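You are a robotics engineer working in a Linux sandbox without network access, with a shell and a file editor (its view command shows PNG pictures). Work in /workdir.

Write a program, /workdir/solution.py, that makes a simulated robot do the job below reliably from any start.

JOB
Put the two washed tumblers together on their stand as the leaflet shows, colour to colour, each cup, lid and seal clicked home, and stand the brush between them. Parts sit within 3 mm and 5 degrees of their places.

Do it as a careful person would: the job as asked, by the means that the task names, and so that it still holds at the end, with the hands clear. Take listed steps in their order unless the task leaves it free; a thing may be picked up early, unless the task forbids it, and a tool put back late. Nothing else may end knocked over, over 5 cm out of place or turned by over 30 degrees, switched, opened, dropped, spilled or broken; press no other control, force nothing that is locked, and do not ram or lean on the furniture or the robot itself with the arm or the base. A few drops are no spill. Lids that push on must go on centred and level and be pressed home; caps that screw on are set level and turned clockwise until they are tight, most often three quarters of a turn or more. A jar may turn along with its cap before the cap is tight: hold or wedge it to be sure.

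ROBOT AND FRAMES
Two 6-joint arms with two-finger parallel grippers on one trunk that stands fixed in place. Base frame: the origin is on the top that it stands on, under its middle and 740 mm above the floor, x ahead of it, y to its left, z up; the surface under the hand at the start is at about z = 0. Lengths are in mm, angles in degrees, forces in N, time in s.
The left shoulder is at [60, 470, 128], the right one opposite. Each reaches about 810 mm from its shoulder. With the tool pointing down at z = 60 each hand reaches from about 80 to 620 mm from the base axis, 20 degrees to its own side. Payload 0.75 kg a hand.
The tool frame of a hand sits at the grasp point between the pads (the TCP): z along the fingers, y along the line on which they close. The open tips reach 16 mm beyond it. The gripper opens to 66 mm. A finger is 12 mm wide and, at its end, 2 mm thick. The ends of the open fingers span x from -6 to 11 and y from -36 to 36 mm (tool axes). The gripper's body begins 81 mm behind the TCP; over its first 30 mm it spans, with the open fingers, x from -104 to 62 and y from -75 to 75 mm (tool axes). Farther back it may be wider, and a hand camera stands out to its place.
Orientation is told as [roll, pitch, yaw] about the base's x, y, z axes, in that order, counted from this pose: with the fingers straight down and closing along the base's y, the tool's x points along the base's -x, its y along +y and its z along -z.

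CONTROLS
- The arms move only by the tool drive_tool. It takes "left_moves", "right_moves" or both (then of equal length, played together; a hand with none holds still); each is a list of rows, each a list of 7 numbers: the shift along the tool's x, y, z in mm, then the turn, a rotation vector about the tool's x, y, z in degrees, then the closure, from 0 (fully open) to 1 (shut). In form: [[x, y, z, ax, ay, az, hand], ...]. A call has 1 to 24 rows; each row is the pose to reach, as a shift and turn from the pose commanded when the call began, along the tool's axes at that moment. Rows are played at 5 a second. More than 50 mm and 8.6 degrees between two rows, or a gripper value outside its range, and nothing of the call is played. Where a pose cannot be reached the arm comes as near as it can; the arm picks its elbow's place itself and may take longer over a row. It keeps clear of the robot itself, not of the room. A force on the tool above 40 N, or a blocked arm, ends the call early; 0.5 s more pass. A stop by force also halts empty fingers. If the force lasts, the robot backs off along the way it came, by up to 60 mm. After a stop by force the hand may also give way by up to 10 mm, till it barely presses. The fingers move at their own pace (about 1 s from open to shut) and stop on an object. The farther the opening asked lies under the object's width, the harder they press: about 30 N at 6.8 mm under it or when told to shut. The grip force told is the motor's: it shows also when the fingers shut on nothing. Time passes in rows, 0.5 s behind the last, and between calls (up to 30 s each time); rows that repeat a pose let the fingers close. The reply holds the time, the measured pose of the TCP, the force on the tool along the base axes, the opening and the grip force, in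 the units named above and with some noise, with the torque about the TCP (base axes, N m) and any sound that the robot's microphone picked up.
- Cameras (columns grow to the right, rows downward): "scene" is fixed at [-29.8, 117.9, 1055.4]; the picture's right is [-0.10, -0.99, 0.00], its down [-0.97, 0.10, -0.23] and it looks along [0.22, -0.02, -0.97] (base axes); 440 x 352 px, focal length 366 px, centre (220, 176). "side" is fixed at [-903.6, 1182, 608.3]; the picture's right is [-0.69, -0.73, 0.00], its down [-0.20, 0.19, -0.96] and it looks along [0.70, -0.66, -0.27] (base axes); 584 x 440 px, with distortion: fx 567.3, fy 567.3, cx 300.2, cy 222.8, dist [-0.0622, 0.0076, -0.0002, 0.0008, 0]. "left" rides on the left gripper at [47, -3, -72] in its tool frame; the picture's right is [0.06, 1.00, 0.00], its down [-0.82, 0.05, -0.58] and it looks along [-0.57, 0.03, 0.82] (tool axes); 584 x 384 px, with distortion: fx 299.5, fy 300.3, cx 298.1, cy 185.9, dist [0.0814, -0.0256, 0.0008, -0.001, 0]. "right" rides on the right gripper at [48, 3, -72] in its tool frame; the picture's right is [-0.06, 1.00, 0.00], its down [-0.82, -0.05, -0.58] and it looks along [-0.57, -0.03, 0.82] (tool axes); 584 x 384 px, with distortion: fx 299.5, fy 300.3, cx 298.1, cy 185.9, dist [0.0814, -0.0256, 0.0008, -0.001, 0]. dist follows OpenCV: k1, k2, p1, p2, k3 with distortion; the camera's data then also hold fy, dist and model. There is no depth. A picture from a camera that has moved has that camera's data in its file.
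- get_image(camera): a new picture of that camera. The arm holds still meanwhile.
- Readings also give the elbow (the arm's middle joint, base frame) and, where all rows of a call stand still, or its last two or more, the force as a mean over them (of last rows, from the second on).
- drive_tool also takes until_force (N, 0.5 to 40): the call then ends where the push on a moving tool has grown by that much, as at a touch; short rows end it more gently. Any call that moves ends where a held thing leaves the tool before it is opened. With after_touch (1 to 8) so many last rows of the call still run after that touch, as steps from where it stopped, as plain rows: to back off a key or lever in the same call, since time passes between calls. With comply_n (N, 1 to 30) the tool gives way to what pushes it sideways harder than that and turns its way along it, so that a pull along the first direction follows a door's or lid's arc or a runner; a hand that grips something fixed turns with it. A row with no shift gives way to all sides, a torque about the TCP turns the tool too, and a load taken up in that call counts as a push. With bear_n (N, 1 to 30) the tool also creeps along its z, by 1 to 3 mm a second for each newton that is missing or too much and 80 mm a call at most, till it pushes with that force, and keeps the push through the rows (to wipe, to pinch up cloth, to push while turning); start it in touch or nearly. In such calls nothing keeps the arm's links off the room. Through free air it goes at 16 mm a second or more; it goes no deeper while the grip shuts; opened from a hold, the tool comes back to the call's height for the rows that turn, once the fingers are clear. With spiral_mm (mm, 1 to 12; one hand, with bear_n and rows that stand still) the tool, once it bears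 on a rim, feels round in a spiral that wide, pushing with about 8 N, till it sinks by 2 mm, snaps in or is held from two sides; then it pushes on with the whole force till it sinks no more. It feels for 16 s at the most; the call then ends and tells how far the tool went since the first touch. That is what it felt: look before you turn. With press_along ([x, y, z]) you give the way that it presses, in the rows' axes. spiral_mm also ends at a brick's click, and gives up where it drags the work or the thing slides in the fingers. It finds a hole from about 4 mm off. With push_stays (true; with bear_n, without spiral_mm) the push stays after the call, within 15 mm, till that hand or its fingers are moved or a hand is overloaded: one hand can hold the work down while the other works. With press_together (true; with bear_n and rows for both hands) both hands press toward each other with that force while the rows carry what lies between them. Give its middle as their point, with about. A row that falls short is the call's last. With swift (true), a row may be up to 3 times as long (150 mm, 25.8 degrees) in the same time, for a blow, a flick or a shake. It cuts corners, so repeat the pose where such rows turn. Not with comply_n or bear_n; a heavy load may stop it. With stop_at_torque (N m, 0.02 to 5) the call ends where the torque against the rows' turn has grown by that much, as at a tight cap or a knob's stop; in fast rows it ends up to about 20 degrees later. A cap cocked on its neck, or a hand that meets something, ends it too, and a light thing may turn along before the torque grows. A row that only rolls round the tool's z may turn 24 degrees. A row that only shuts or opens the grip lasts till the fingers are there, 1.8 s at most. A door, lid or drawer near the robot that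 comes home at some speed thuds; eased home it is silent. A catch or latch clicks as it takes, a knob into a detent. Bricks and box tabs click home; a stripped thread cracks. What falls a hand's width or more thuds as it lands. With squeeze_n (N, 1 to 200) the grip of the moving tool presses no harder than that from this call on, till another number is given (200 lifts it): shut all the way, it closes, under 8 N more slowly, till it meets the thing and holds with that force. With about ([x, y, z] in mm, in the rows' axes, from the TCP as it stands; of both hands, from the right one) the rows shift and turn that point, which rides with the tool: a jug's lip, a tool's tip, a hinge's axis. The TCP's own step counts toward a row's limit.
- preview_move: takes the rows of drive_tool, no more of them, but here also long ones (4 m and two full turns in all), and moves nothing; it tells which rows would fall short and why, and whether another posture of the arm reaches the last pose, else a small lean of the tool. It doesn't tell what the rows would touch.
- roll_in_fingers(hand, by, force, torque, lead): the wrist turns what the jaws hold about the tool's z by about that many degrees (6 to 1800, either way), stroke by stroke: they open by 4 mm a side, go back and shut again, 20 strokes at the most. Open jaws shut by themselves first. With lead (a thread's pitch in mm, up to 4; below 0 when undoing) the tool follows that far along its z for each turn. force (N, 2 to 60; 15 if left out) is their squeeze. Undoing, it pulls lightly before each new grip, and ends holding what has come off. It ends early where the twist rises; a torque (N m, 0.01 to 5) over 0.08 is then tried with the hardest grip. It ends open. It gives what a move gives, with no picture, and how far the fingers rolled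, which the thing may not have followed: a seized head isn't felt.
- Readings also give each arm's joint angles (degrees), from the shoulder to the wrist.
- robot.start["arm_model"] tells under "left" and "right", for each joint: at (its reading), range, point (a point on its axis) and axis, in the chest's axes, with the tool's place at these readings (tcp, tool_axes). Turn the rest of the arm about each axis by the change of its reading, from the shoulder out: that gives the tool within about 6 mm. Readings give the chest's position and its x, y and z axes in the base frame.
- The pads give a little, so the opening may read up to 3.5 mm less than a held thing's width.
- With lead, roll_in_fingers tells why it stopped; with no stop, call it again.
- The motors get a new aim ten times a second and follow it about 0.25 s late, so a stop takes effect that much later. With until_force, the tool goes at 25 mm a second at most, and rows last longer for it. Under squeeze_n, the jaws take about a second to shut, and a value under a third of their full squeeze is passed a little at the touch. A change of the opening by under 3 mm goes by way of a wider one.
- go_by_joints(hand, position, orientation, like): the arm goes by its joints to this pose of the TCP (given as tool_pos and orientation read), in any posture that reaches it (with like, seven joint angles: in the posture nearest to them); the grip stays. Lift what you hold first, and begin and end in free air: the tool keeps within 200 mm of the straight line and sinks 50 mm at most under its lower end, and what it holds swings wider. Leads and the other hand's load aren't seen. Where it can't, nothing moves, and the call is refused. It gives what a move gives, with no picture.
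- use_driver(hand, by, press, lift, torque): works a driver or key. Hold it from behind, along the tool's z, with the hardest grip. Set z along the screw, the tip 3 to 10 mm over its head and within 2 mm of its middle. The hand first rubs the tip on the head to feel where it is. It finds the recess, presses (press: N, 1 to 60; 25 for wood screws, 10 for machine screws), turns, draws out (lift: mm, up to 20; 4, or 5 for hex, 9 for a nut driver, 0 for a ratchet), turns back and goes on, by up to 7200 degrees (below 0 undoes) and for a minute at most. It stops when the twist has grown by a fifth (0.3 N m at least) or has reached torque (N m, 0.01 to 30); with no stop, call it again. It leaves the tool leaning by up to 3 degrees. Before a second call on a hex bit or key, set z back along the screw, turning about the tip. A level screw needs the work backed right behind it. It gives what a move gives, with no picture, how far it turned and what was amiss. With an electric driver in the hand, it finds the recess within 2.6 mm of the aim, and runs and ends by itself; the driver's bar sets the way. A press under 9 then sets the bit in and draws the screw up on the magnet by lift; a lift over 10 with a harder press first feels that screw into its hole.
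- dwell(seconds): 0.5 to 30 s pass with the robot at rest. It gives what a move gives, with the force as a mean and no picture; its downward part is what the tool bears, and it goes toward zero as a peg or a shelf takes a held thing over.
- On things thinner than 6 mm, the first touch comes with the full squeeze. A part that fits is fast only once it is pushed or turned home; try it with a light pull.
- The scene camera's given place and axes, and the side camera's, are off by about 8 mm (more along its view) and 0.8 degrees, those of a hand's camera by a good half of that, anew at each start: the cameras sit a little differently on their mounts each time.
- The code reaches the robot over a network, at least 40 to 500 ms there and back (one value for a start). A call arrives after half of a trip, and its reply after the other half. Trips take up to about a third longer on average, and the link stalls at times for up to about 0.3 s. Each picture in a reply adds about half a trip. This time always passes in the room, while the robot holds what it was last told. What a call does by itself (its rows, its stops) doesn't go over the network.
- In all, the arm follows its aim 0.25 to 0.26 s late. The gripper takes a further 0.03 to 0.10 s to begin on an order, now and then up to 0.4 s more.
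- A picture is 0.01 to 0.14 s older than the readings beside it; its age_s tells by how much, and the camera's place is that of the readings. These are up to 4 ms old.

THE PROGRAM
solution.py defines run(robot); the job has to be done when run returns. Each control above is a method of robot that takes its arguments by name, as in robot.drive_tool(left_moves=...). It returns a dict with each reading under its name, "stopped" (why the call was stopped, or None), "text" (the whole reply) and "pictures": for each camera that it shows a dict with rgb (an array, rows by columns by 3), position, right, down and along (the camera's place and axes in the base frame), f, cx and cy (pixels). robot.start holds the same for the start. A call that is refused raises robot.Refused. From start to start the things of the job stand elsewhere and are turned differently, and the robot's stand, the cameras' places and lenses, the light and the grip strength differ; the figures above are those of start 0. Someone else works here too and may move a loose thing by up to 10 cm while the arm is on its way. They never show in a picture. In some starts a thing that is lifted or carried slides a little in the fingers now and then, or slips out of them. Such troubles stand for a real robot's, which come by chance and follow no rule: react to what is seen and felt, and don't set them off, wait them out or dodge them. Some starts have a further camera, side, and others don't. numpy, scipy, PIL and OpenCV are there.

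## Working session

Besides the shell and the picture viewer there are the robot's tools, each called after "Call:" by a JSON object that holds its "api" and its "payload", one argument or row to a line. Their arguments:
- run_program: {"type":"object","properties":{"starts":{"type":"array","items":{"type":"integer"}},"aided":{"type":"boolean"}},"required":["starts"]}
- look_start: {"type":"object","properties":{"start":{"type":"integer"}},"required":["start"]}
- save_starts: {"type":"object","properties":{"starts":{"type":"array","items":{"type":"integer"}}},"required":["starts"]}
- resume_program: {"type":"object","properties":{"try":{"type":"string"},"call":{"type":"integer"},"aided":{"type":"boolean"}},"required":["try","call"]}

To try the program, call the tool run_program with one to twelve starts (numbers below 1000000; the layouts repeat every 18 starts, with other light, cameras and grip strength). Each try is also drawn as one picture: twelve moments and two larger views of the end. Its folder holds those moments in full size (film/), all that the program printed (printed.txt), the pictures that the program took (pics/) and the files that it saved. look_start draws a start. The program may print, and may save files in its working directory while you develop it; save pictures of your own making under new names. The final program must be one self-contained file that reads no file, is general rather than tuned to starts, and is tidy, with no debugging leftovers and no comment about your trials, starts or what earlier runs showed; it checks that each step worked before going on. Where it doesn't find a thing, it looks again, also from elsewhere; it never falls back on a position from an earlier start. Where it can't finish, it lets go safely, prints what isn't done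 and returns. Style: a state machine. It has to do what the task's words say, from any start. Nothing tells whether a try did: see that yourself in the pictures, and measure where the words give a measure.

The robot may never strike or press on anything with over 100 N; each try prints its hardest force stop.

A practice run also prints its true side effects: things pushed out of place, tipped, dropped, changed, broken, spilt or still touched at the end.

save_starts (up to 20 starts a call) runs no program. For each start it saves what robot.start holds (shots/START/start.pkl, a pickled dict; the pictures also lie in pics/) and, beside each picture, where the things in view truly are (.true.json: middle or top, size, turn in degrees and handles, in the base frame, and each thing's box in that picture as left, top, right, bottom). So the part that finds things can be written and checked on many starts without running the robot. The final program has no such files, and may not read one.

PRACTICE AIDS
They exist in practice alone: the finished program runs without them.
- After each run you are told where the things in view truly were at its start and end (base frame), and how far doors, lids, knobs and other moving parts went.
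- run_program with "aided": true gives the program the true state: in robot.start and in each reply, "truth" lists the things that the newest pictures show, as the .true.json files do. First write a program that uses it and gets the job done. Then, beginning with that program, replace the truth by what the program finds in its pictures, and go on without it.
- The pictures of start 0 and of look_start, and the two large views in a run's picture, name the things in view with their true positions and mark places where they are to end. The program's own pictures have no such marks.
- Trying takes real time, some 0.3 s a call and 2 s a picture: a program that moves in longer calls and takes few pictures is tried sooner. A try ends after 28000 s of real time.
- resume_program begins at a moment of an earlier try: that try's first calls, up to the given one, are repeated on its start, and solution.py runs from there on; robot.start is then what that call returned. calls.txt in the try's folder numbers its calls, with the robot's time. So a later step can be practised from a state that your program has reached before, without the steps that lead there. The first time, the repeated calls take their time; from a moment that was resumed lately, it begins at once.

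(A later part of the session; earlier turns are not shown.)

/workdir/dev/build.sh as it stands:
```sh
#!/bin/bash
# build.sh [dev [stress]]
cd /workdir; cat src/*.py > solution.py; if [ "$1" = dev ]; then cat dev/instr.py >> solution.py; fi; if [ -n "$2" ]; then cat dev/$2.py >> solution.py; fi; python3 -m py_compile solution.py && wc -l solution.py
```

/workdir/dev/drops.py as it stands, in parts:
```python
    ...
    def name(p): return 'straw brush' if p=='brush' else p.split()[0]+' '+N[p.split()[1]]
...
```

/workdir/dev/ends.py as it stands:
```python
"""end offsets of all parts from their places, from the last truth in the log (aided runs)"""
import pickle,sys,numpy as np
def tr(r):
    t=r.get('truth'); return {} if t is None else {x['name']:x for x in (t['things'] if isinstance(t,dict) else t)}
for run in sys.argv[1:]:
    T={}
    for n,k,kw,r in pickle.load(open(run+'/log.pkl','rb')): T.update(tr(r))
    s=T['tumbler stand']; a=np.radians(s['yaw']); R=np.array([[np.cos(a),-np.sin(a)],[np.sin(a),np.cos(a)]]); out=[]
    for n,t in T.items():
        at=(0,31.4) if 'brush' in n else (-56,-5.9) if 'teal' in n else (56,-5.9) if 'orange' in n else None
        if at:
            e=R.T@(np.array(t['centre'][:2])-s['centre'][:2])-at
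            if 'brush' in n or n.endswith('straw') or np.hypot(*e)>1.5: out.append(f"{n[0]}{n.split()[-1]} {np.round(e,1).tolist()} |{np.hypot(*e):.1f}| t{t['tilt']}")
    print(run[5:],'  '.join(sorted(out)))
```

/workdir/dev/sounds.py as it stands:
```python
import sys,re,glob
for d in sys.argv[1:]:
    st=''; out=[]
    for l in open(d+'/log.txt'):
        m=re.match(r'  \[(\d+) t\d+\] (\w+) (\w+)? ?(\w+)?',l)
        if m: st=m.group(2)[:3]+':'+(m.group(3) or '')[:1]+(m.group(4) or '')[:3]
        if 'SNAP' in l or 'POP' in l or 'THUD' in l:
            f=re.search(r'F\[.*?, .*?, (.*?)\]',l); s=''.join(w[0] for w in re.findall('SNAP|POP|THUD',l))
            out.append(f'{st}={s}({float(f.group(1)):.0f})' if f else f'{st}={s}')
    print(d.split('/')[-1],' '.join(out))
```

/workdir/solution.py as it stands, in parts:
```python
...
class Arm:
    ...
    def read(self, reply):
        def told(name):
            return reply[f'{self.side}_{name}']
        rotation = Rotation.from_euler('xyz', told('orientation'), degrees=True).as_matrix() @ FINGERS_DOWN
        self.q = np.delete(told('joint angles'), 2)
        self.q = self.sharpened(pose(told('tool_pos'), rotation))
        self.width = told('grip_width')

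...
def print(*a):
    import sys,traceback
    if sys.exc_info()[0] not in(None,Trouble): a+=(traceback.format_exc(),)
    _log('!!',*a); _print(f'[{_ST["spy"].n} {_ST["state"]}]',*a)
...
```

```bash
cd /workdir; python3 dev/ends.py runs/035_*; python3 dev/sounds.py runs/035_* | cut -c1-220; grep -H "LEAN" runs/035_*/log.txt | grep -v "\] gauge" | sed -e 's/runs.035_start//; s/.log.txt: *\[[0-9]* t[0-9]*\]//; s/home True doubted \[\]//; s/true \[.*\] *LEAN//; s/ straw//' | awk '{printf "%s | ", $0; if ($0 ~ /finish/) print ""}' | sed -e 's/[0-9][0-9][0-9] \(prepare\|choose\) \(teal\|orange\|brush\) *\(LEAN\)\? */\1 /g; s/prepare/P/g; s/choose/ok/g; s/true/t/g' | cut -c1-420
```

```text
035_start132 ostraw [-1.8, -0.5] |1.9| t1  sbrush [-0.8, -0.3] |0.8| t0  tstraw [-0.7, -0.1] |0.7| t1
035_start133 ostraw [-0.7, 0.8] |1.0| t0  sbrush [0.4, -0.3] |0.5| t0  tboot [1.3, -1.0] |1.6| t0  tlid [1.3, -1.0] |1.6| t0  tseal [1.3, -1.0] |1.6| t0  tstraw [2.2, 0.1] |2.2| t0  ttumbler [1.3, -1.0] |1.6| t0
035_start134 ostraw [-0.4, -0.9] |1.0| t180  sbrush [0.6, -2.1] |2.2| t0  tstraw [0.3, -0.5] |0.6| t0
035_start135 ostraw [-0.9, -0.6] |1.1| t0  sbrush [-0.5, -0.4] |0.6| t0  tstraw [-1.0, 0.5] |1.1| t1
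035_start136 ostraw [1.5, -0.0] |1.5| t0  sbrush [-0.5, -1.4] |1.5| t0  tstraw [-0.3, -0.2] |0.4| t0
035_start137 ostraw [0.9, -0.1] |0.9| t0  sbrush [-0.1, -0.4] |0.4| t0  tstraw [-1.3, -1.1] |1.7| t0
035_start138 ostraw [0.8, -0.1] |0.8| t0  sbrush [0.7, 0.6] |0.9| t0  tstraw [0.6, -0.2] |0.6| t0
035_start139 ostraw [-1.8, -0.5] |1.9| t1  sbrush [-0.7, -1.3] |1.4| t0  tstraw [-0.9, 1.9] |2.1| t1
035_start140 oboot [1.5, 0.3] |1.5| t0  olid [1.5, 0.3] |1.5| t0  oseal [1.5, 0.3] |1.5| t0  ostraw [1.5, 0.3] |1.5| t0  otumbler [1.5, 0.3] |1.5| t0  sbrush [1.3, -0.1] |1.3| t0  tstraw [-0.1, 1.6] |1.6| t0
035_start141 ostraw [-1.4, -0.7] |1.6| t0  sbrush [-1.9, -0.2] |1.9| t0  tstraw [1.3, -1.4] |1.9| t1
035_start142 ostraw [-0.5, -0.6] |0.8| t0  sbrush [1.1, -0.9] |1.4| t0  tstraw [-1.0, -1.6] |1.9| t0
035_start143 ostraw [1.3, -1.1] |1.7| t1  sbrush [-0.1, 0.6] |0.6| t0  tstraw [1.1, 1.0] |1.5| t0
035_start132 ins:tcup=S(7) ins:ocup=S(-1) ins:tlid=SP(14) gra:tcup=S(1) rel:olid=SP(-2) gra:ocup=S(5) car:tsea=T(1) ins:tsea=S(3) ins:osea=S(4)
035_start133 ins:tcup=S(4) ins:ocup=S(8) ins:tlid=SP(11) gra:tcup=S(9) ins:olid=SP(14) gra:ocup=S(7) ins:tsea=S(2) ins:osea=SP(12) gra:ocup=S(5)
035_start134 ins:tcup=S(6) ins:ocup=S(8) ins:tlid=S(13) ins:olid=SP(8) gra:ocup=S(10) ins:tsea=S(2) ins:osea=SP(13) gra:ocup=S(8) car:ostr=T(-1)
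035_start135 ins:tcup=S(9) ins:ocup=S(7) ins:tlid=SP(14) gra:tcup=S(4) ins:olid=SP(13) gra:ocup=S(2) ins:tsea=S(3) ins:osea=SP(12) gra:ocup=S(8)
035_start136 ins:tcup=S(2) ins:ocup=S(9) ins:tlid=SP(12) gra:tcup=S(4) ins:olid=SP(9) gra:ocup=S(5) ins:tsea=S(2) ins:osea=S(4)
035_start137 ins:tcup=S(4) ins:ocup=S(9) ins:tlid=SP(10) gra:tcup=S(4) ins:olid=SP(14) gra:ocup=S(4) ins:tsea=S(6) ins:osea=SP(10) gra:ocup=S(2)
035_start138 ins:tcup=S(6) ins:ocup=S(8) ins:tlid=SP(13) gra:tcup=S(6) ins:olid=SP(12) gra:ocup=S(3) ins:tsea=S(2) ins:osea=S(1)
035_start139 ins:tcup=S(5) ins:ocup=S(6) ins:tlid=SP(13) tig:tcup=S(3) ins:olid=SP(10) gra:ocup=S(6) ins:tsea=S(2) ins:osea=S(8)
035_start140 ins:tcup=S(6) ins:ocup=S(10) ins:tlid=S(12) ins:olid=SP(12) gra:ocup=S(-1) ins:tsea=S(4) ins:osea=S(5)
035_start141 ins:tcup=S(8) ins:ocup=S(7) ins:tlid=SP(12) gra:tcup=S(8) ins:olid=S(10) ins:tsea=S(4) ins:osea=S(4)
035_start142 ins:tcup=S(10) ins:ocup=S(5) ins:tlid=SP(12) gra:tcup=S(6) ins:olid=SP(13) gra:ocup=S(5) ins:tsea=S(3) ins:osea=S(2)
035_start143 ins:tcup=S(5) ins:ocup=S(1) ins:tlid=SP(13) gra:tcup=S(5) ins:olid=SP(10) gra:ocup=S(5) ins:tsea=S(3) ins:osea=S(5)
P tstr 4.9+-0.4 t 5 | ok tstr 1.1+-0.4 t 1 | P ostr 2.7+-0.5 t 4 | ok ostr 0.8+-0.5 t 1 | P bru 3.3+-0.2 t 4 | ok bru 0.0+-0.2 t 0 | 132 finish brush  LEAN tstr 0.8+-0.5 t 1 ostr 1.2+-0.4 t 1 bru 0.2+-0.2 t 0 | 
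P tstr 3.2+-0.5 t 3 | ok tstr 0.3+-0.4 t 0 | P ostr 3.5+-0.4 t 3 | ok ostr 0.3+-0.4 t 0 | ok bru 0.2+-0.2 t 0 | 133 finish brush  LEAN tstr 0.3+-0.6 t 0 ostr 0.2+-1.1 t 0 bru 0.3+-0.3 t 0 | 
P tstr 3.3+-0.5 t 4 | ok tstr 0.2+-0.5 t 0 | P ostr 2.9+-0.4 t 177 | ok ostr 0.2+-0.4 t 180 | P bru 3.6+-0.2 t 4 | P bru 1.8+-0.5 t 2 | ok bru 0.2+-0.5 t 0 | 134 finish brush  LEAN tstr 0.3+-2.4 t 0 ostr 0.5+-2.4 t 180 bru 0.2+-0.4 t 0 | 
P tstr 2.2+-0.4 t 3 | ok tstr 0.6+-0.4 t 1 | P ostr 4.1+-0.4 t 4 | ok ostr 0.5+-0.5 t 0 | P bru 3.9+-0.2 t 4 | ok bru 0.2+-0.2 t 0 | 135 finish brush  LEAN tstr 0.4+-0.4 t 1 ostr 0.4+-0.4 t 0 bru 0.2+-0.2 t 0 | 
P tstr 3.5+-0.5 t 3 | ok tstr 0.3+-0.4 t 0 | P ostr 3.0+-0.4 t 3 | ok ostr 0.2+-0.4 t 0 | P bru 3.4+-0.2 t 3 | ok bru 0.2+-0.2 t 0 | 136 finish brush  LEAN tstr 0.1+-0.4 t 0 ostr 0.4+-0.4 t 0 bru 0.2+-0.2 t 0 | 
P tstr 3.5+-0.4 t 4 | ok tstr 0.2+-0.5 t 0 | P ostr 2.7+-0.5 t 3 | ok ostr 0.5+-0.6 t 0 | P bru 3.5+-0.2 t 4 | ok bru 0.1+-0.2 t 0 | 137 finish brush  LEAN tstr 0.4+-0.3 t 0 ostr 0.7+-0.5 t 0 bru 0.1+-0.2 t 0 | 
P tstr 4.8+-0.4 t 5 | ok tstr 0.2+-0.4 t 0 | P ostr 2.9+-0.4 t 3 | ok ostr 0.3+-0.4 t 0 | P bru 3.8+-0.3 t 4 | ok bru 0.2+-0.3 t 0 | 138 finish brush  LEAN tstr 1.5+-1.0 t 0 ostr 0.4+-0.9 t 0 bru 0.2+-1.4 t 0 | 
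P tstr 2.5+-0.5 t 3 | ok tstr 1.0+-0.4 t 1 | P ostr 4.4+-0.4 t 4 | ok ostr 0.7+-0.4 t 1 | P bru 3.9+-0.2 t 4 | ok bru 0.2+-0.2 t 0 | 139 finish brush  LEAN tstr 1.2+-2.4 t 1 ostr 0.4+-0.4 t 1 bru 0.2+-0.2 t 0 | 
P tstr 3.2+-0.4 t 3 | ok tstr 0.1+-0.4 t 0 | P ostr 3.8+-0.4 t 4 | ok ostr 0.7+-0.5 t 0 | P bru 3.3+-0.3 t 3 | P bru 4.0+-0.3 t 4 | ok bru 0.4+-0.3 t 0 | 140 finish brush  LEAN tstr 0.3+-2.5 t 0 ostr 0.2+-0.4 t 0 bru 0.3+-0.2 t 0 | 
ok tstr 1.1+-0.4 t 1 | ok ostr 0.2+-0.5 t 0 | P bru 3.7+-0.3 t 4 | ok bru 0.2+-0.2 t 0 | 141 finish brush  LEAN tstr 1.0+-0.3 t 1 ostr 0.6+-0.4 t 0 bru 0.2+-0.2 t 0 | 
P tstr 6.3+-0.5 t 6 | ok tstr 0.2+-0.4 t 0 | P ostr 4.4+-0.4 t 4 | ok ostr 0.2+-0.4 t 0 | P bru 4.1+-0.2 t 4 | P bru 3.2+-0.2 t 3 | ok bru 0.1+-0.2 t 0 | 142 finish brush  LEAN tstr 0.2+-1.1 t 0 ostr 0.5+-0.5 t 0 bru 0.6+-0.7 t 0 | 
P tstr 3.5+-0.4 t 3 | ok tstr 0.5+-0.4 t 0 | ok ostr 0.8+-0.4 t 1 | P bru 3.8+-0.2 t 4 | ok bru 0.1+-0.2 t 0 | 143 finish brush  LEAN tstr 0.8+-0.3 t 0 ostr 0.3+-0.5 t 1 bru 0.2+-0.2 t 0 | 
```

```bash
cd /workdir && dev/build.sh && cp solution.py /tmp/solution_v12_clean.py && grep -n "open(\|truth\|pickle\|print(\|imwrite\|import " solution.py; awk 'length>120' solution.py | wc -l; grep -n -i "trial\|start [0-9]\|run [0-9]\|todo\|debug\|earlier" solution.py; python3 - <<'E'
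import ast,re,collections
s=open('/workdir/solution.py').read(); t=ast.parse(s); words=collections.Counter(re.findall(r'\w+',s))
for n in ast.walk(t):
    if isinstance(n,(ast.FunctionDef,ast.ClassDef)) and words[n.name]<2 and not n.name.startswith('__'): print('unused',n.name)
    if isinstance(n,ast.Name) and isinstance(n.ctx,ast.Store) and words[n.id]<2: print('unused var',n.id)
E
cat dev/measure.py; cat dev/lastpics.py
```

```text
2373 solution.py
10:import contextlib
11:import copy
12:import functools
13:import itertools
14:import re
15:from dataclasses import dataclass, replace
17:import cv2
18:import numpy as np
19:from scipy.sparse.csgraph import dijkstra
20:from scipy.spatial.distance import cdist
21:from scipy.spatial.transform import Rotation
1850:                print(f'{state.__name__} ({self.part.name}): {trouble}')
1854:        print('Not done: ' + ', '.join(undone) if undone else 'All parts are in their places.')
0
"""offsets from the places, from lines 'start sx sy yaw | tcup | tstraw | ocup | ostraw | brush' on stdin"""
import sys,numpy as np
for line in sys.stdin:
    if not line.strip(): continue
    v=[float(x) for x in line.replace('|',' ').split()]
    a=np.radians(v[3]); R=np.array([[np.cos(a),-np.sin(a)],[np.sin(a),np.cos(a)]])
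    P=np.array(v[4:]).reshape(5,2); at=np.array([(-56,-5.9)]*2+[(56,-5.9)]*2+[(0,31.4)])
    e=(P-v[1:3])@R-at
    print(int(v[0]),'  '.join(f'{n} {np.hypot(*x):.1f}' for n,x in zip(('teal','t-straw','orange','o-straw','brush'),e)),' max %.1f'%np.hypot(*e.T).max())
"""sheet of the last hand pictures of runs -> /tmp/m.png"""
import sys,glob,cv2,numpy as np
tiles=[]
for run in sys.argv[1:]:
    for p in sorted(glob.glob(run+'/pics/*.png')+glob.glob(run+'/pics/*.jpg'))[-2:]:
        im=cv2.imread(p)[::-1,::-1][:, 92:492].copy()
        cv2.putText(im,run[-3:]+' '+p.split('/')[-1][:-4],(4,376),0,.55,(0,255,255),1,cv2.LINE_AA); tiles.append(im)
while len(tiles)%4: tiles.append(tiles[0]*0)
cv2.imwrite('/tmp/m.png',np.vstack([np.hstack(tiles[i:i+4]) for i in range(0,len(tiles),4)]))
```

Call:
{"api": "run_program", "payload": {
  "starts": [200,201,202,203,204,205,206,207,208,209,210,211]
}}

```text
start 200: the program ran to its end; ended at 611 s after 403 calls; force stops 0; side effects: none; picture: runs/036_start200/film.png
truly, at the start (base frame, mm): tumbler stand middle [341.0, -94.0, 29.0], turned -83.0 degrees; teal silicone boot middle [175.0, -191.0, 15.0], turned 94.0 degrees; teal straw middle [350.0, -470.0, 18.0], turned -69.0 degrees; orange silicone boot middle [473.0, -90.0, 15.0], turned 58.0 degrees; orange straw middle [318.0, -388.0, 18.0], turned -69.0 degrees; straw brush middle [351.0, -421.0, 19.0], turned -69.0 degrees; teal tumbler middle [464.0, 44.0, 53.0], turned -105.0 degrees; teal tumbler lid middle [162.0, 142.0, 11.0], turned 127.0 degrees; teal straw seal middle [483.0, 251.0, 10.0], turned -101.0 degrees; orange tumbler middle [334.0, 124.0, 53.0], turned -77.0 degrees; orange tumbler lid middle [400.0, -266.0, 11.0],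 turned -86.0 degrees; orange straw seal middle [282.0, -256.0, 10.0], turned -47.0 degrees; leaflet middle [624.0, -70.0, 133.0], turned -90.0 degrees; straw rest middle [334.0, -429.0, 10.0], turned -69.0 degrees
truly, at the end (base frame, mm): tumbler stand middle [341.0, -94.0, 29.0], turned -83.0 degrees; teal silicone boot middle [329.0, -38.0, 27.0], turned 116.0 degrees; teal straw middle [329.0, -38.0, 106.0], turned -88.0 degrees; orange silicone boot middle [341.0, -149.0, 27.0], turned 52.0 degrees; orange straw middle [342.0, -149.0, 106.0], turned -74.0 degrees; straw brush middle [372.0, -90.0, 99.0], turned 28.0 degrees; teal tumbler middle [329.0, -38.0, 69.0], turned -130.0 degrees; teal tumbler lid middle [329.0, -38.0, 123.0], turned 112.0 degrees; teal straw seal middle [329.0, -38.0, 136.0], turned -139.0 degrees; orange tumbler middle [341.0, -149.0, 69.0], turned -91.0 degrees; orange tumbler lid middle [341.0, -149.0, 123.0], turned -69.0 degrees; orange straw seal middle [341.0, -149.0, 136.0], turned -13.0 degrees; straw rest middle [334.0, -429.0, 10.0], turned -69.0 degrees
approach (teal cup): it is not where it was
All parts are in their places.

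start 201: the program ran to its end; ended at 667 s after 446 calls; force stops 0; side effects: none; picture: runs/036_start201/film.png
truly, at the start (base frame, mm): tumbler stand middle [366.0, -106.0, 29.0], turned -90.0 degrees; teal silicone boot middle [474.0, -108.0, 15.0], turned -2.0 degrees; teal straw middle [360.0, -507.0, 18.0], turned -78.0 degrees; orange silicone boot middle [270.0, 22.0, 15.0], turned -95.0 degrees; orange straw middle [341.0, -421.0, 18.0], turned -78.0 degrees; straw brush middle [369.0, -459.0, 19.0], turned -78.0 degrees; teal tumbler middle [453.0, 48.0, 53.0], turned -78.0 degrees; teal tumbler lid middle [229.0, 192.0, 11.0], turned -86.0 degrees; teal straw seal middle [355.0, 295.0, 10.0], turned -100.0 degrees; orange tumbler middle [479.0, 160.0, 53.0], turned 64.0 degrees; orange tumbler lid middle [443.0, -304.0, 11.0], turned -102.0 degrees; orange straw seal middle [285.0, -304.0, 10.0], turned -99.0 degrees; leaflet middle [627.0, -139.0, 133.0], turned -89.0 degrees; straw rest middle [351.0, -464.0, 10.0], turned -78.0 degrees
truly, at the end (base frame, mm): tumbler stand middle [366.0, -106.0, 29.0], turned -91.0 degrees; teal silicone boot middle [361.0, -50.0, 27.0], turned -72.0 degrees; teal straw middle [361.0, -50.0, 106.0], turned -88.0 degrees; orange silicone boot middle [359.0, -162.0, 27.0], turned -115.0 degrees; orange straw middle [358.0, -161.0, 106.0], turned -88.0 degrees; straw brush middle [397.0, -106.0, 99.0], turned 12.0 degrees; teal tumbler middle [361.0, -50.0, 69.0], turned -90.0 degrees; teal tumbler lid middle [361.0, -50.0, 123.0], turned -91.0 degrees; teal straw seal middle [361.0, -50.0, 136.0], turned -134.0 degrees; orange tumbler middle [359.0, -162.0, 69.0], turned -11.0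 degrees; orange tumbler lid middle [359.0, -162.0, 123.0], turned -82.0 degrees; orange straw seal middle [359.0, -162.0, 136.0], turned -81.0 degrees; straw rest middle [350.0, -462.0, 10.0], turned -78.0 degrees
All parts are in their places.

start 202: the program ran to its end; ended at 700 s after 431 calls; force stops 0; side effects: none; picture: runs/036_start202/film.png
truly, at the start (base frame, mm): tumbler stand middle [312.0, -128.0, 29.0], turned -24.0 degrees; teal silicone boot middle [125.0, -285.0, 15.0], turned 172.0 degrees; teal straw middle [315.0, -511.0, 18.0], turned -52.0 degrees; orange silicone boot middle [120.0, -192.0, 15.0], turned -33.0 degrees; orange straw middle [261.0, -441.0, 18.0], turned -52.0 degrees; straw brush middle [303.0, -464.0, 19.0], turned -52.0 degrees; teal tumbler middle [335.0, 38.0, 53.0], turned -85.0 degrees; teal tumbler lid middle [215.0, 151.0, 11.0], turned 11.0 degrees; teal straw seal middle [231.0, 287.0, 10.0], turned -108.0 degrees; orange tumbler middle [376.0, 184.0, 53.0], turned -70.0 degrees; orange tumbler lid middle [385.0, -328.0, 11.0], turned -94.0 degrees; orange straw seal middle [262.0, -335.0, 10.0], turned -97.0 degrees; leaflet middle [558.0, -109.0, 133.0], turned -93.0 degrees; straw rest middle [288.0, -476.0, 10.0], turned -52.0 degrees
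truly, at the end (base frame, mm): tumbler stand middle [312.0, -128.0, 29.0], turned -24.0 degrees; teal silicone boot middle [258.0, -111.0, 27.0], turned 146.0 degrees; teal straw middle [258.0, -110.0, 106.0], turned -76.0 degrees; orange silicone boot middle [360.0, -155.0, 27.0], turned -24.0 degrees; orange straw middle [360.0, -155.0, 106.0], turned 16.0 degrees; straw brush middle [324.0, -99.0, 99.0], turned -154.0 degrees; teal tumbler middle [258.0, -111.0, 69.0], turned -85.0 degrees; teal tumbler lid middle [258.0, -111.0, 123.0], turned -5.0 degrees; teal straw seal middle [258.0, -111.0, 136.0], turned 122.0 degrees; orange tumbler middle [360.0, -155.0, 69.0], turned -130.0 degrees; orange tumbler lid middle [360.0, -155.0, 123.0], turned -17.0 degrees; orange straw seal middle [360.0, -155.0, 136.0], turned -90.0 degrees; straw rest middle [288.0, -476.0, 10.0], turned -52.0 degrees
All parts are in their places.

start 203: the program ran to its end; ended at 859 s after 451 calls; force stops 0; side effects: none; picture: runs/036_start203/film.png
truly, at the start (base frame, mm): tumbler stand middle [352.0, -117.0, 29.0], turned 0.0 degrees; teal silicone boot middle [166.0, 22.0, 15.0], turned 12.0 degrees; teal straw middle [294.0, -453.0, 18.0], turned -120.0 degrees; orange silicone boot middle [200.0, 247.0, 15.0], turned -120.0 degrees; orange straw middle [338.0, -377.0, 18.0], turned -120.0 degrees; straw brush middle [333.0, -424.0, 19.0], turned -120.0 degrees; teal tumbler middle [309.0, 9.0, 53.0], turned -108.0 degrees; teal tumbler lid middle [393.0, 102.0, 11.0], turned 115.0 degrees; teal straw seal middle [304.0, 140.0, 10.0], turned 73.0 degrees; orange tumbler middle [495.0, 209.0, 53.0], turned -62.0 degrees; orange tumbler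 lid middle [414.0, -269.0, 11.0], turned -88.0 degrees; orange straw seal middle [270.0, -269.0, 10.0], turned -82.0 degrees; leaflet middle [587.0, -75.0, 133.0], turned -90.0 degrees; straw rest middle [316.0, -415.0, 10.0], turned -120.0 degrees
truly, at the end (base frame, mm): tumbler stand middle [352.0, -116.0, 29.0], turned 0.0 degrees; teal silicone boot middle [295.0, -123.0, 27.0], turned -10.0 degrees; teal straw middle [296.0, -122.0, 106.0], turned -1.0 degrees; orange silicone boot middle [408.0, -122.0, 27.0], turned -114.0 degrees; orange straw middle [408.0, -122.0, 106.0], turned 14.0 degrees; straw brush middle [352.0, -85.0, 99.0], turned -22.0 degrees; teal tumbler middle [295.0, -123.0, 69.0], turned -109.0 degrees; teal tumbler lid middle [295.0, -123.0, 123.0], turned 115.0 degrees; teal straw seal middle [295.0, -123.0, 136.0], turned 62.0 degrees; orange tumbler middle [408.0, -122.0, 69.0], turned -49.0 degrees; orange tumbler lid middle [408.0, -122.0, 123.0], turned -83.0 degrees; orange straw seal middle [408.0, -122.0, 136.0], turned -78.0 degrees; straw rest middle [315.0, -417.0, 10.0], turned -120.0 degrees
All parts are in their places.

start 204: the program ran to its end; ended at 585 s after 399 calls; force stops 0; side effects: none; picture: runs/036_start204/film.png
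truly, at the start (base frame, mm): tumbler stand middle [282.0, -56.0, 29.0], turned 83.0 degrees; teal silicone boot middle [151.0, -254.0, 15.0], turned 86.0 degrees; teal straw middle [312.0, -445.0, 18.0], turned -59.0 degrees; orange silicone boot middle [96.0, 127.0, 15.0], turned 59.0 degrees; orange straw middle [266.0, -370.0, 18.0], turned -59.0 degrees; straw brush middle [305.0, -397.0, 19.0], turned -59.0 degrees; teal tumbler middle [285.0, 183.0, 53.0], turned -122.0 degrees; teal tumbler lid middle [155.0, 256.0, 11.0], turned -86.0 degrees; teal straw seal middle [188.0, 384.0, 10.0], turned 137.0 degrees; orange tumbler middle [315.0, 285.0, 53.0], turned -71.0 degrees; orange tumbler lid middle [319.0, -259.0, 11.0], turned -73.0 degrees; orange straw seal middle [234.0, -237.0, 10.0], turned -96.0 degrees; leaflet middle [487.0, 8.0, 133.0], turned -92.0 degrees
truly, at the end (base frame, mm): tumbler stand middle [282.0, -56.0, 29.0], turned 83.0 degrees; teal silicone boot middle [282.0, -112.0, 27.0], turned 108.0 degrees; teal straw middle [282.0, -112.0, 106.0], turned -91.0 degrees; orange silicone boot middle [295.0, -2.0, 27.0], turned 37.0 degrees; orange straw middle [294.0, -2.0, 106.0], turned -45.0 degrees; straw brush middle [251.0, -51.0, 99.0], turned -90.0 degrees; teal tumbler middle [282.0, -112.0, 69.0], turned -148.0 degrees; teal tumbler lid middle [282.0, -112.0, 123.0], turned 14.0 degrees; teal straw seal middle [282.0, -112.0, 136.0], turned -27.0 degrees; orange tumbler middle [295.0, -2.0, 69.0], turned -101.0 degrees; orange tumbler lid middle [295.0, -2.0, 123.0], turned -72.0 degrees; orange straw seal middle [295.0, -2.0, 136.0], turned -58.0 degrees; straw rest middle [289.0, -407.0, 10.0], turned -59.0 degrees
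All parts are in their places.

start 205: the program ran to its end; ended at 739 s after 466 calls; force stops 0; side effects: none; picture: runs/036_start205/film.png
truly, at the start (base frame, mm): tumbler stand middle [298.0, -117.0, 29.0], turned -93.0 degrees; teal silicone boot middle [148.0, -237.0, 15.0], turned 152.0 degrees; teal straw middle [332.0, -521.0, 18.0], turned -97.0 degrees; orange silicone boot middle [446.0, 235.0, 15.0], turned 136.0 degrees; orange straw middle [343.0, -433.0, 18.0], turned -97.0 degrees; straw brush middle [356.0, -478.0, 19.0], turned -97.0 degrees; teal tumbler middle [283.0, 70.0, 53.0], turned -86.0 degrees; teal tumbler lid middle [180.0, 50.0, 11.0], turned -116.0 degrees; teal straw seal middle [290.0, 229.0, 10.0], turned 38.0 degrees; orange tumbler middle [485.0, 120.0, 53.0], turned -87.0 degrees; orange tumbler lid middle [373.0, -330.0, 11.0], turned -98.0 degrees; orange straw seal middle [402.0, -246.0, 10.0], turned -81.0 degrees; leaflet middle [540.0, -148.0, 133.0], turned -92.0 degrees; straw rest middle [337.0, -477.0, 10.0], turned -97.0 degrees
truly, at the end (base frame, mm): tumbler stand middle [298.0, -117.0, 29.0], turned -93.0 degrees; teal silicone boot middle [294.0, -60.0, 27.0], turned 144.0 degrees; teal straw middle [295.0, -60.0, 106.0], turned -90.0 degrees; orange silicone boot middle [290.0, -172.0, 27.0], turned 56.0 degrees; orange straw middle [290.0, -173.0, 106.0], turned 29.0 degrees; straw brush middle [330.0, -118.0, 99.0], turned 15.0 degrees; teal tumbler middle [294.0, -60.0, 69.0], turned -87.0 degrees; teal tumbler lid middle [294.0, -60.0, 123.0], turned -137.0 degrees; teal straw seal middle [294.0, -60.0, 136.0], turned 16.0 degrees; orange tumbler middle [290.0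, -172.0, 69.0], turned -76.0 degrees; orange tumbler lid middle [290.0, -172.0, 123.0], turned -82.0 degrees; orange straw seal middle [290.0, -172.0, 136.0], turned -63.0 degrees; straw rest middle [337.0, -477.0, 10.0], turned -97.0 degrees; leaflet middle [540.0, -148.0, 133.0], turned -92.0 degrees
All parts are in their places.

start 206: the program ran to its end; ended at 696 s after 465 calls; force stops 0; side effects: none; picture: runs/036_start206/film.png
truly, at the start (base frame, mm): tumbler stand middle [377.0, -158.0, 29.0], turned -172.0 degrees; teal silicone boot middle [150.0, -266.0, 15.0], turned 137.0 degrees; teal straw middle [272.0, -455.0, 18.0], turned -104.0 degrees; orange silicone boot middle [62.0, 127.0, 15.0], turned -26.0 degrees; orange straw middle [293.0, -370.0, 18.0], turned -104.0 degrees; straw brush middle [301.0, -417.0, 19.0], turned -104.0 degrees; teal tumbler middle [449.0, 33.0, 53.0], turned -104.0 degrees; teal tumbler lid middle [285.0, 168.0, 11.0], turned -49.0 degrees; teal straw seal middle [321.0, 284.0, 10.0], turned -110.0 degrees; orange tumbler middle [402.0, 136.0, 53.0], turned -31.0 degrees; orange tumbler lid middle [439.0, -284.0, 11.0], turned -103.0 degrees; orange straw seal middle [347.0, -266.0, 10.0], turned -56.0 degrees; leaflet middle [607.0, -104.0, 133.0], turned -87.0 degrees; straw rest middle [283.0, -413.0, 10.0], turned -104.0 degrees
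truly, at the end (base frame, mm): tumbler stand middle [377.0, -157.0, 29.0], turned -172.0 degrees; teal silicone boot middle [432.0, -143.0, 27.0], turned 138.0 degrees; teal straw middle [432.0, -143.0, 106.0], turned -105.0 degrees; orange silicone boot middle [320.0, -159.0, 27.0], turned -132.0 degrees; orange straw middle [320.0, -158.0, 106.0], turned -60.0 degrees; straw brush middle [381.0, -187.0, 99.0], turned -25.0 degrees; teal tumbler middle [432.0, -143.0, 69.0], turned -116.0 degrees; teal tumbler lid middle [432.0, -143.0, 123.0], turned -75.0 degrees; teal straw seal middle [432.0, -143.0, 136.0], turned 168.0 degrees; orange tumbler middle [320.0, -159.0, 69.0], turned -107.0 degrees; orange tumbler lid middle [320.0, -159.0, 123.0], turned -77.0 degrees; orange straw seal middle [320.0, -159.0, 136.0], turned 20.0 degrees; straw rest middle [282.0, -413.0, 10.0], turned -104.0 degrees
approach (orange lid): it is not where it was
All parts are in their places.

start 207: the program ran to its end; ended at 726 s after 479 calls; force stops 0; side effects: none; picture: runs/036_start207/film.png
truly, at the start (base frame, mm): tumbler stand middle [363.0, -80.0, 29.0], turned -76.0 degrees; teal silicone boot middle [428.0, -518.0, 15.0], turned 137.0 degrees; teal straw middle [324.0, -442.0, 18.0], turned -81.0 degrees; orange silicone boot middle [177.0, -24.0, 15.0], turned -64.0 degrees; orange straw middle [311.0, -355.0, 18.0], turned -81.0 degrees; straw brush middle [336.0, -395.0, 19.0], turned -81.0 degrees; teal tumbler middle [445.0, 148.0, 53.0], turned -7.0 degrees; teal tumbler lid middle [253.0, 187.0, 11.0], turned 73.0 degrees; teal straw seal middle [360.0, 279.0, 10.0], turned -89.0 degrees; orange tumbler middle [458.0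, 234.0, 53.0], turned -77.0 degrees; orange tumbler lid middle [455.0, -284.0, 11.0], turned -131.0 degrees; orange straw seal middle [361.0, -247.0, 10.0], turned -53.0 degrees; leaflet middle [611.0, -60.0, 133.0], turned -90.0 degrees; straw rest middle [317.0, -399.0, 10.0], turned -81.0 degrees
truly, at the end (base frame, mm): tumbler stand middle [364.0, -80.0, 29.0], turned -76.0 degrees; teal silicone boot middle [344.0, -26.0, 27.0], turned -126.0 degrees; teal straw middle [345.0, -27.0, 106.0], turned -90.0 degrees; orange silicone boot middle [371.0, -137.0, 27.0], turned -99.0 degrees; orange straw middle [372.0, -137.0, 106.0], turned -75.0 degrees; straw brush middle [395.0, -72.0, 99.0], turned -93.0 degrees; teal tumbler middle [344.0, -26.0, 69.0], turned 2.0 degrees; teal tumbler lid middle [344.0, -26.0, 123.0], turned 66.0 degrees; teal straw seal middle [344.0, -26.0, 136.0], turned -111.0 degrees; orange tumbler middle [371.0, -137.0, 69.0], turned -154.0 degrees; orange tumbler lid middle [371.0, -137.0, 123.0], turned -54.0 degrees; orange straw seal middle [371.0, -137.0, 136.0], turned -48.0 degrees; straw rest middle [317.0, -401.0, 10.0], turned -82.0 degrees
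approach (teal boot): it is not where it was
lift (orange boot): stopped in row 5 (right hand): the held thing left the tool; the commanded pose is now the measured one
carry (teal straw): stopped in row 11 (right hand): the held thing left the tool; the commanded pose is now the measured one
All parts are in their places.

start 208: the program ran to its end; ended at 733 s after 393 calls; force stops 0; side effects: none; picture: runs/036_start208/film.png
truly, at the start (base frame, mm): tumbler stand middle [309.0, -110.0, 29.0], turned 36.0 degrees; teal silicone boot middle [148.0, -319.0, 15.0], turned 32.0 degrees; teal straw middle [345.0, -490.0, 18.0], turned -97.0 degrees; orange silicone boot middle [117.0, -147.0, 15.0], turned -133.0 degrees; orange straw middle [356.0, -403.0, 18.0], turned -97.0 degrees; straw brush middle [370.0, -448.0, 19.0], turned -97.0 degrees; teal tumbler middle [352.0, 47.0, 53.0], turned -110.0 degrees; teal tumbler lid middle [144.0, 159.0, 11.0], turned 152.0 degrees; teal straw seal middle [248.0, 233.0, 10.0], turned 147.0 degrees; orange tumbler middle [418.0, 186.0, 53.0], turned 167.0 degrees; orange tumbler lid middle [384.0, -272.0, 11.0], turned -71.0 degrees; orange straw seal middle [251.0, -321.0, 10.0], turned -145.0 degrees; leaflet middle [565.0, -121.0, 133.0], turned -92.0 degrees; straw rest middle [351.0, -447.0, 10.0], turned -97.0 degrees
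truly, at the end (base frame, mm): tumbler stand middle [310.0, -110.0, 29.0], turned 36.0 degrees; teal silicone boot middle [267.0, -148.0, 27.0], turned 27.0 degrees; teal straw middle [267.0, -148.0, 106.0], turned -21.0 degrees; orange silicone boot middle [358.0, -81.0, 27.0], turned -170.0 degrees; orange straw middle [358.0, -82.0, 106.0], turned 30.0 degrees; straw brush middle [292.0, -85.0, 99.0], turned -104.0 degrees; teal tumbler middle [267.0, -148.0, 69.0], turned -115.0 degrees; teal tumbler lid middle [267.0, -148.0, 123.0], turned 122.0 degrees; teal straw seal middle [267.0, -148.0, 136.0], turned -149.0 degrees; orange tumbler middle [358.0, -81.0, 69.0], turned 153.0 degrees; orange tumbler lid middle [358.0, -81.0, 123.0], turned -43.0 degrees; orange straw seal middle [358.0, -81.0, 136.0], turned -126.0 degrees; straw rest middle [350.0, -447.0, 10.0], turned -97.0 degrees
All parts are in their places.

start 209: the program ran to its end; ended at 731 s after 493 calls; force stops 0; side effects: none; picture: runs/036_start209/film.png
truly, at the start (base frame, mm): tumbler stand middle [390.0, -56.0, 29.0], turned 69.0 degrees; teal silicone boot middle [219.0, -62.0, 15.0], turned -12.0 degrees; teal straw middle [271.0, -447.0, 18.0], turned -92.0 degrees; orange silicone boot middle [236.0, -155.0, 15.0], turned 100.0 degrees; orange straw middle [274.0, -359.0, 18.0], turned -92.0 degrees; straw brush middle [292.0, -402.0, 19.0], turned -92.0 degrees; teal tumbler middle [351.0, 133.0, 53.0], turned -88.0 degrees; teal tumbler lid middle [203.0, 129.0, 11.0], turned -86.0 degrees; teal straw seal middle [256.0, 231.0, 10.0], turned -128.0 degrees; orange tumbler middle [465.0, 226.0, 53.0], turned 156.0 degrees; orange tumbler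 lid middle [427.0, -231.0, 11.0], turned -111.0 degrees; orange straw seal middle [323.0, -271.0, 10.0], turned -84.0 degrees; leaflet middle [595.0, -59.0, 133.0], turned -91.0 degrees; straw rest middle [273.0, -403.0, 10.0], turned -92.0 degrees
truly, at the end (base frame, mm): tumbler stand middle [390.0, -56.0, 29.0], turned 69.0 degrees; teal silicone boot middle [377.0, -110.0, 27.0], turned -12.0 degrees; teal straw middle [378.0, -110.0, 106.0], turned -90.0 degrees; orange silicone boot middle [417.0, -5.0, 27.0], turned 88.0 degrees; orange straw middle [417.0, -4.0, 106.0], turned -59.0 degrees; straw brush middle [362.0, -45.0, 99.0], turned -102.0 degrees; teal tumbler middle [377.0, -110.0, 69.0], turned -102.0 degrees; teal tumbler lid middle [377.0, -110.0, 123.0], turned -117.0 degrees; teal straw seal middle [377.0, -110.0, 136.0], turned 167.0 degrees; orange tumbler middle [417.0, -5.0, 69.0], turned 128.0 degrees; orange tumbler lid middle [417.0, -5.0, 123.0], turned -90.0 degrees; orange straw seal middle [417.0, -5.0, 136.0], turned -74.0 degrees; straw rest middle [272.0, -403.0, 10.0], turned -92.0 degrees
approach (orange lid): it is not where it was
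aim (orange lid): the right hand does not come to rest at its goal
carry (teal seal): stopped in row 21 (left hand): the held thing left the tool; the commanded pose is now the measured one
All parts are in their places.

start 210: the program ran to its end; ended at 767 s after 400 calls; force stops 0; side effects: none; picture: runs/036_start210/film.png
truly, at the start (base frame, mm): tumbler stand middle [297.0, -75.0, 29.0], turned 3.0 degrees; teal silicone boot middle [191.0, -247.0, 15.0], turned 58.0 degrees; teal straw middle [322.0, -542.0, 18.0], turned -64.0 degrees; orange silicone boot middle [223.0, 310.0, 15.0], turned 26.0 degrees; orange straw middle [284.0, -463.0, 18.0], turned -64.0 degrees; straw brush middle [320.0, -493.0, 19.0], turned -64.0 degrees; teal tumbler middle [348.0, 44.0, 53.0], turned -107.0 degrees; teal tumbler lid middle [217.0, 96.0, 11.0], turned 50.0 degrees; teal straw seal middle [335.0, 126.0, 10.0], turned 166.0 degrees; orange tumbler middle [445.0, 137.0, 53.0], turned -68.0 degrees; orange tumbler lid middle [413.0, -241.0, 11.0], turned -64.0 degrees; orange straw seal middle [325.0, -337.0, 10.0], turned -36.0 degrees; leaflet middle [571.0, -154.0, 133.0], turned -91.0 degrees
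truly, at the end (base frame, mm): tumbler stand middle [297.0, -75.0, 29.0], turned 3.0 degrees; teal silicone boot middle [242.0, -85.0, 27.0], turned 70.0 degrees; teal straw middle [242.0, -84.0, 106.0], turned -75.0 degrees; orange silicone boot middle [354.0, -77.0, 27.0], turned -3.0 degrees; orange straw middle [354.0, -77.0, 106.0], turned 30.0 degrees; straw brush middle [297.0, -45.0, 99.0], turned -138.0 degrees; teal tumbler middle [242.0, -85.0, 69.0], turned -103.0 degrees; teal tumbler lid middle [242.0, -85.0, 123.0], turned 33.0 degrees; teal straw seal middle [242.0, -85.0, 136.0], turned 151.0 degrees; orange tumbler middle [354.0, -77.0, 69.0], turned -95.0 degrees; orange tumbler lid middle [354.0, -77.0, 123.0], turned -62.0 degrees; orange straw seal middle [354.0, -77.0, 136.0], turned -12.0 degrees; straw rest middle [301.0, -500.0, 10.0], turned -64.0 degrees; leaflet middle [571.0, -154.0, 133.0], turned -91.0 degrees
approach (orange boot): it is not where it was
All parts are in their places.

start 211: the program ran to its end; ended at 755 s after 442 calls; force stops 0; side effects: none; picture: runs/036_start211/film.png
truly, at the start (base frame, mm): tumbler stand middle [314.0, -93.0, 29.0], turned -97.0 degrees; teal silicone boot middle [173.0, -143.0, 15.0], turned 54.0 degrees; teal straw middle [243.0, -436.0, 18.0], turned -108.0 degrees; orange silicone boot middle [141.0, 169.0, 15.0], turned 51.0 degrees; orange straw middle [270.0, -353.0, 18.0], turned -108.0 degrees; straw brush middle [274.0, -400.0, 19.0], turned -108.0 degrees; teal tumbler middle [341.0, 118.0, 53.0], turned -107.0 degrees; teal tumbler lid middle [241.0, 148.0, 11.0], turned -133.0 degrees; teal straw seal middle [446.0, 318.0, 10.0], turned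 -54.0 degrees; orange tumbler middle [344.0, 226.0, 53.0], turned -45.0 degrees; orange tumbler lid middle [376.0, -247.0, 11.0], turned -88.0 degrees; orange straw seal middle [212.0, -252.0, 10.0], turned -65.0 degrees; leaflet middle [560.0, -52.0, 133.0], turned -93.0 degrees; straw rest middle [256.0, -394.0, 10.0], turned -108.0 degrees
truly, at the end (base frame, mm): tumbler stand middle [314.0, -93.0, 29.0], turned -97.0 degrees; teal silicone boot middle [316.0, -35.0, 27.0], turned 65.0 degrees; teal straw middle [317.0, -35.0, 106.0], turned -91.0 degrees; orange silicone boot middle [302.0, -146.0, 27.0], turned 19.0 degrees; orange straw middle [301.0, -146.0, 106.0], turned -57.0 degrees; straw brush middle [346.0, -97.0, 99.0], turned 10.0 degrees; teal tumbler middle [316.0, -35.0, 69.0], turned -115.0 degrees; teal tumbler lid middle [316.0, -35.0, 123.0], turned -140.0 degrees; teal straw seal middle [316.0, -35.0, 136.0], turned -105.0 degrees; orange tumbler middle [302.0, -146.0, 69.0], turned -117.0 degrees; orange tumbler lid middle [302.0, -146.0, 123.0], turned -124.0 degrees; orange straw seal middle [302.0, -146.0, 136.0], turned -108.0 degrees; straw rest middle [256.0, -394.0, 10.0], turned -108.0 degrees
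aim (teal lid): the left hand does not come to rest at its goal
approach (teal seal): it is not where it was
All parts are in their places.
```

```bash
cd /workdir && python3 dev/measure.py <<'E'
200 341 -94 -83 | 329 -38 | 329 -38 | 341 -149 | 342 -149 | 372 -90
201 366 -106 -91 | 361 -50 | 361 -50 | 359 -162 | 358 -161 | 397 -106
202 312 -128 -24 | 258 -111 | 258 -110 | 360 -155 | 360 -155 | 324 -99
203 352 -116 0 | 295 -123 | 296 -122 | 408 -122 | 408 -122 | 352 -85
204 282 -56 83 | 282 -112 | 282 -112 | 295 -2 | 294 -2 | 251 -51
205 298 -117 -93 | 294 -60 | 295 -60 | 290 -172 | 290 -173 | 330 -118
206 377 -157 -172 | 432 -143 | 432 -143 | 320 -159 | 320 -158 | 381 -187
207 364 -80 -76 | 344 -26 | 345 -27 | 371 -137 | 372 -137 | 395 -72
208 310 -110 36 | 267 -148 | 267 -148 | 358 -81 | 358 -82 | 292 -85
209 390 -56 69 | 377 -110 | 378 -110 | 417 -5 | 417 -4 | 362 -45
210 297 -75 3 | 242 -85 | 242 -84 | 354 -77 | 354 -77 | 297 -45
211 314 -93 -97 | 316 -35 | 317 -35 | 302 -146 | 301 -146 | 346 -97
E
ls runs/036_start207; head -5 runs/036_start207/calls.txt | cut -c1-200; python3 dev/lastpics.py runs/036_start20[0-5]
```

```text
200 teal 1.3  t-straw 1.3  orange 1.6  o-straw 1.3  brush 0.2  max 1.6
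201 teal 0.1  t-straw 0.1  orange 0.2  o-straw 1.4  brush 0.7  max 1.4
202 teal 0.6  t-straw 0.8  orange 1.4  o-straw 1.4  brush 0.8  max 1.4
203 teal 1.5  t-straw 0.1  orange 0.1  o-straw 0.1  brush 0.4  max 1.5
204 teal 1.0  t-straw 1.0  orange 0.9  o-straw 1.1  brush 1.2  max 1.2
205 teal 1.3  t-straw 0.8  orange 1.0  o-straw 0.9  brush 0.9  max 1.3
206 teal 0.5  t-straw 0.5  orange 0.7  o-straw 1.2  brush 1.2  max 1.2
207 teal 1.3  t-straw 0.3  orange 1.5  o-straw 1.2  brush 0.7  max 1.5
208 teal 1.2  t-straw 1.2  orange 1.2  o-straw 0.8  brush 0.6  max 1.2
209 teal 1.6  t-straw 2.6  orange 1.6  o-straw 2.3  brush 1.3  max 2.6
210 teal 1.3  t-straw 0.6  orange 1.2  o-straw 1.2  brush 2.1  max 2.1
211 teal 2.0  t-straw 2.6  orange 2.0  o-straw 1.9  brush 0.9  max 2.6
calls.txt
film
film.png
pics
printed.txt
solution.py
1 1.6 s go_by_joints
2 4.8 s drive_tool
3 4.9 s get_image
4 6.8 s drive_tool
5 6.9 s get_image
```

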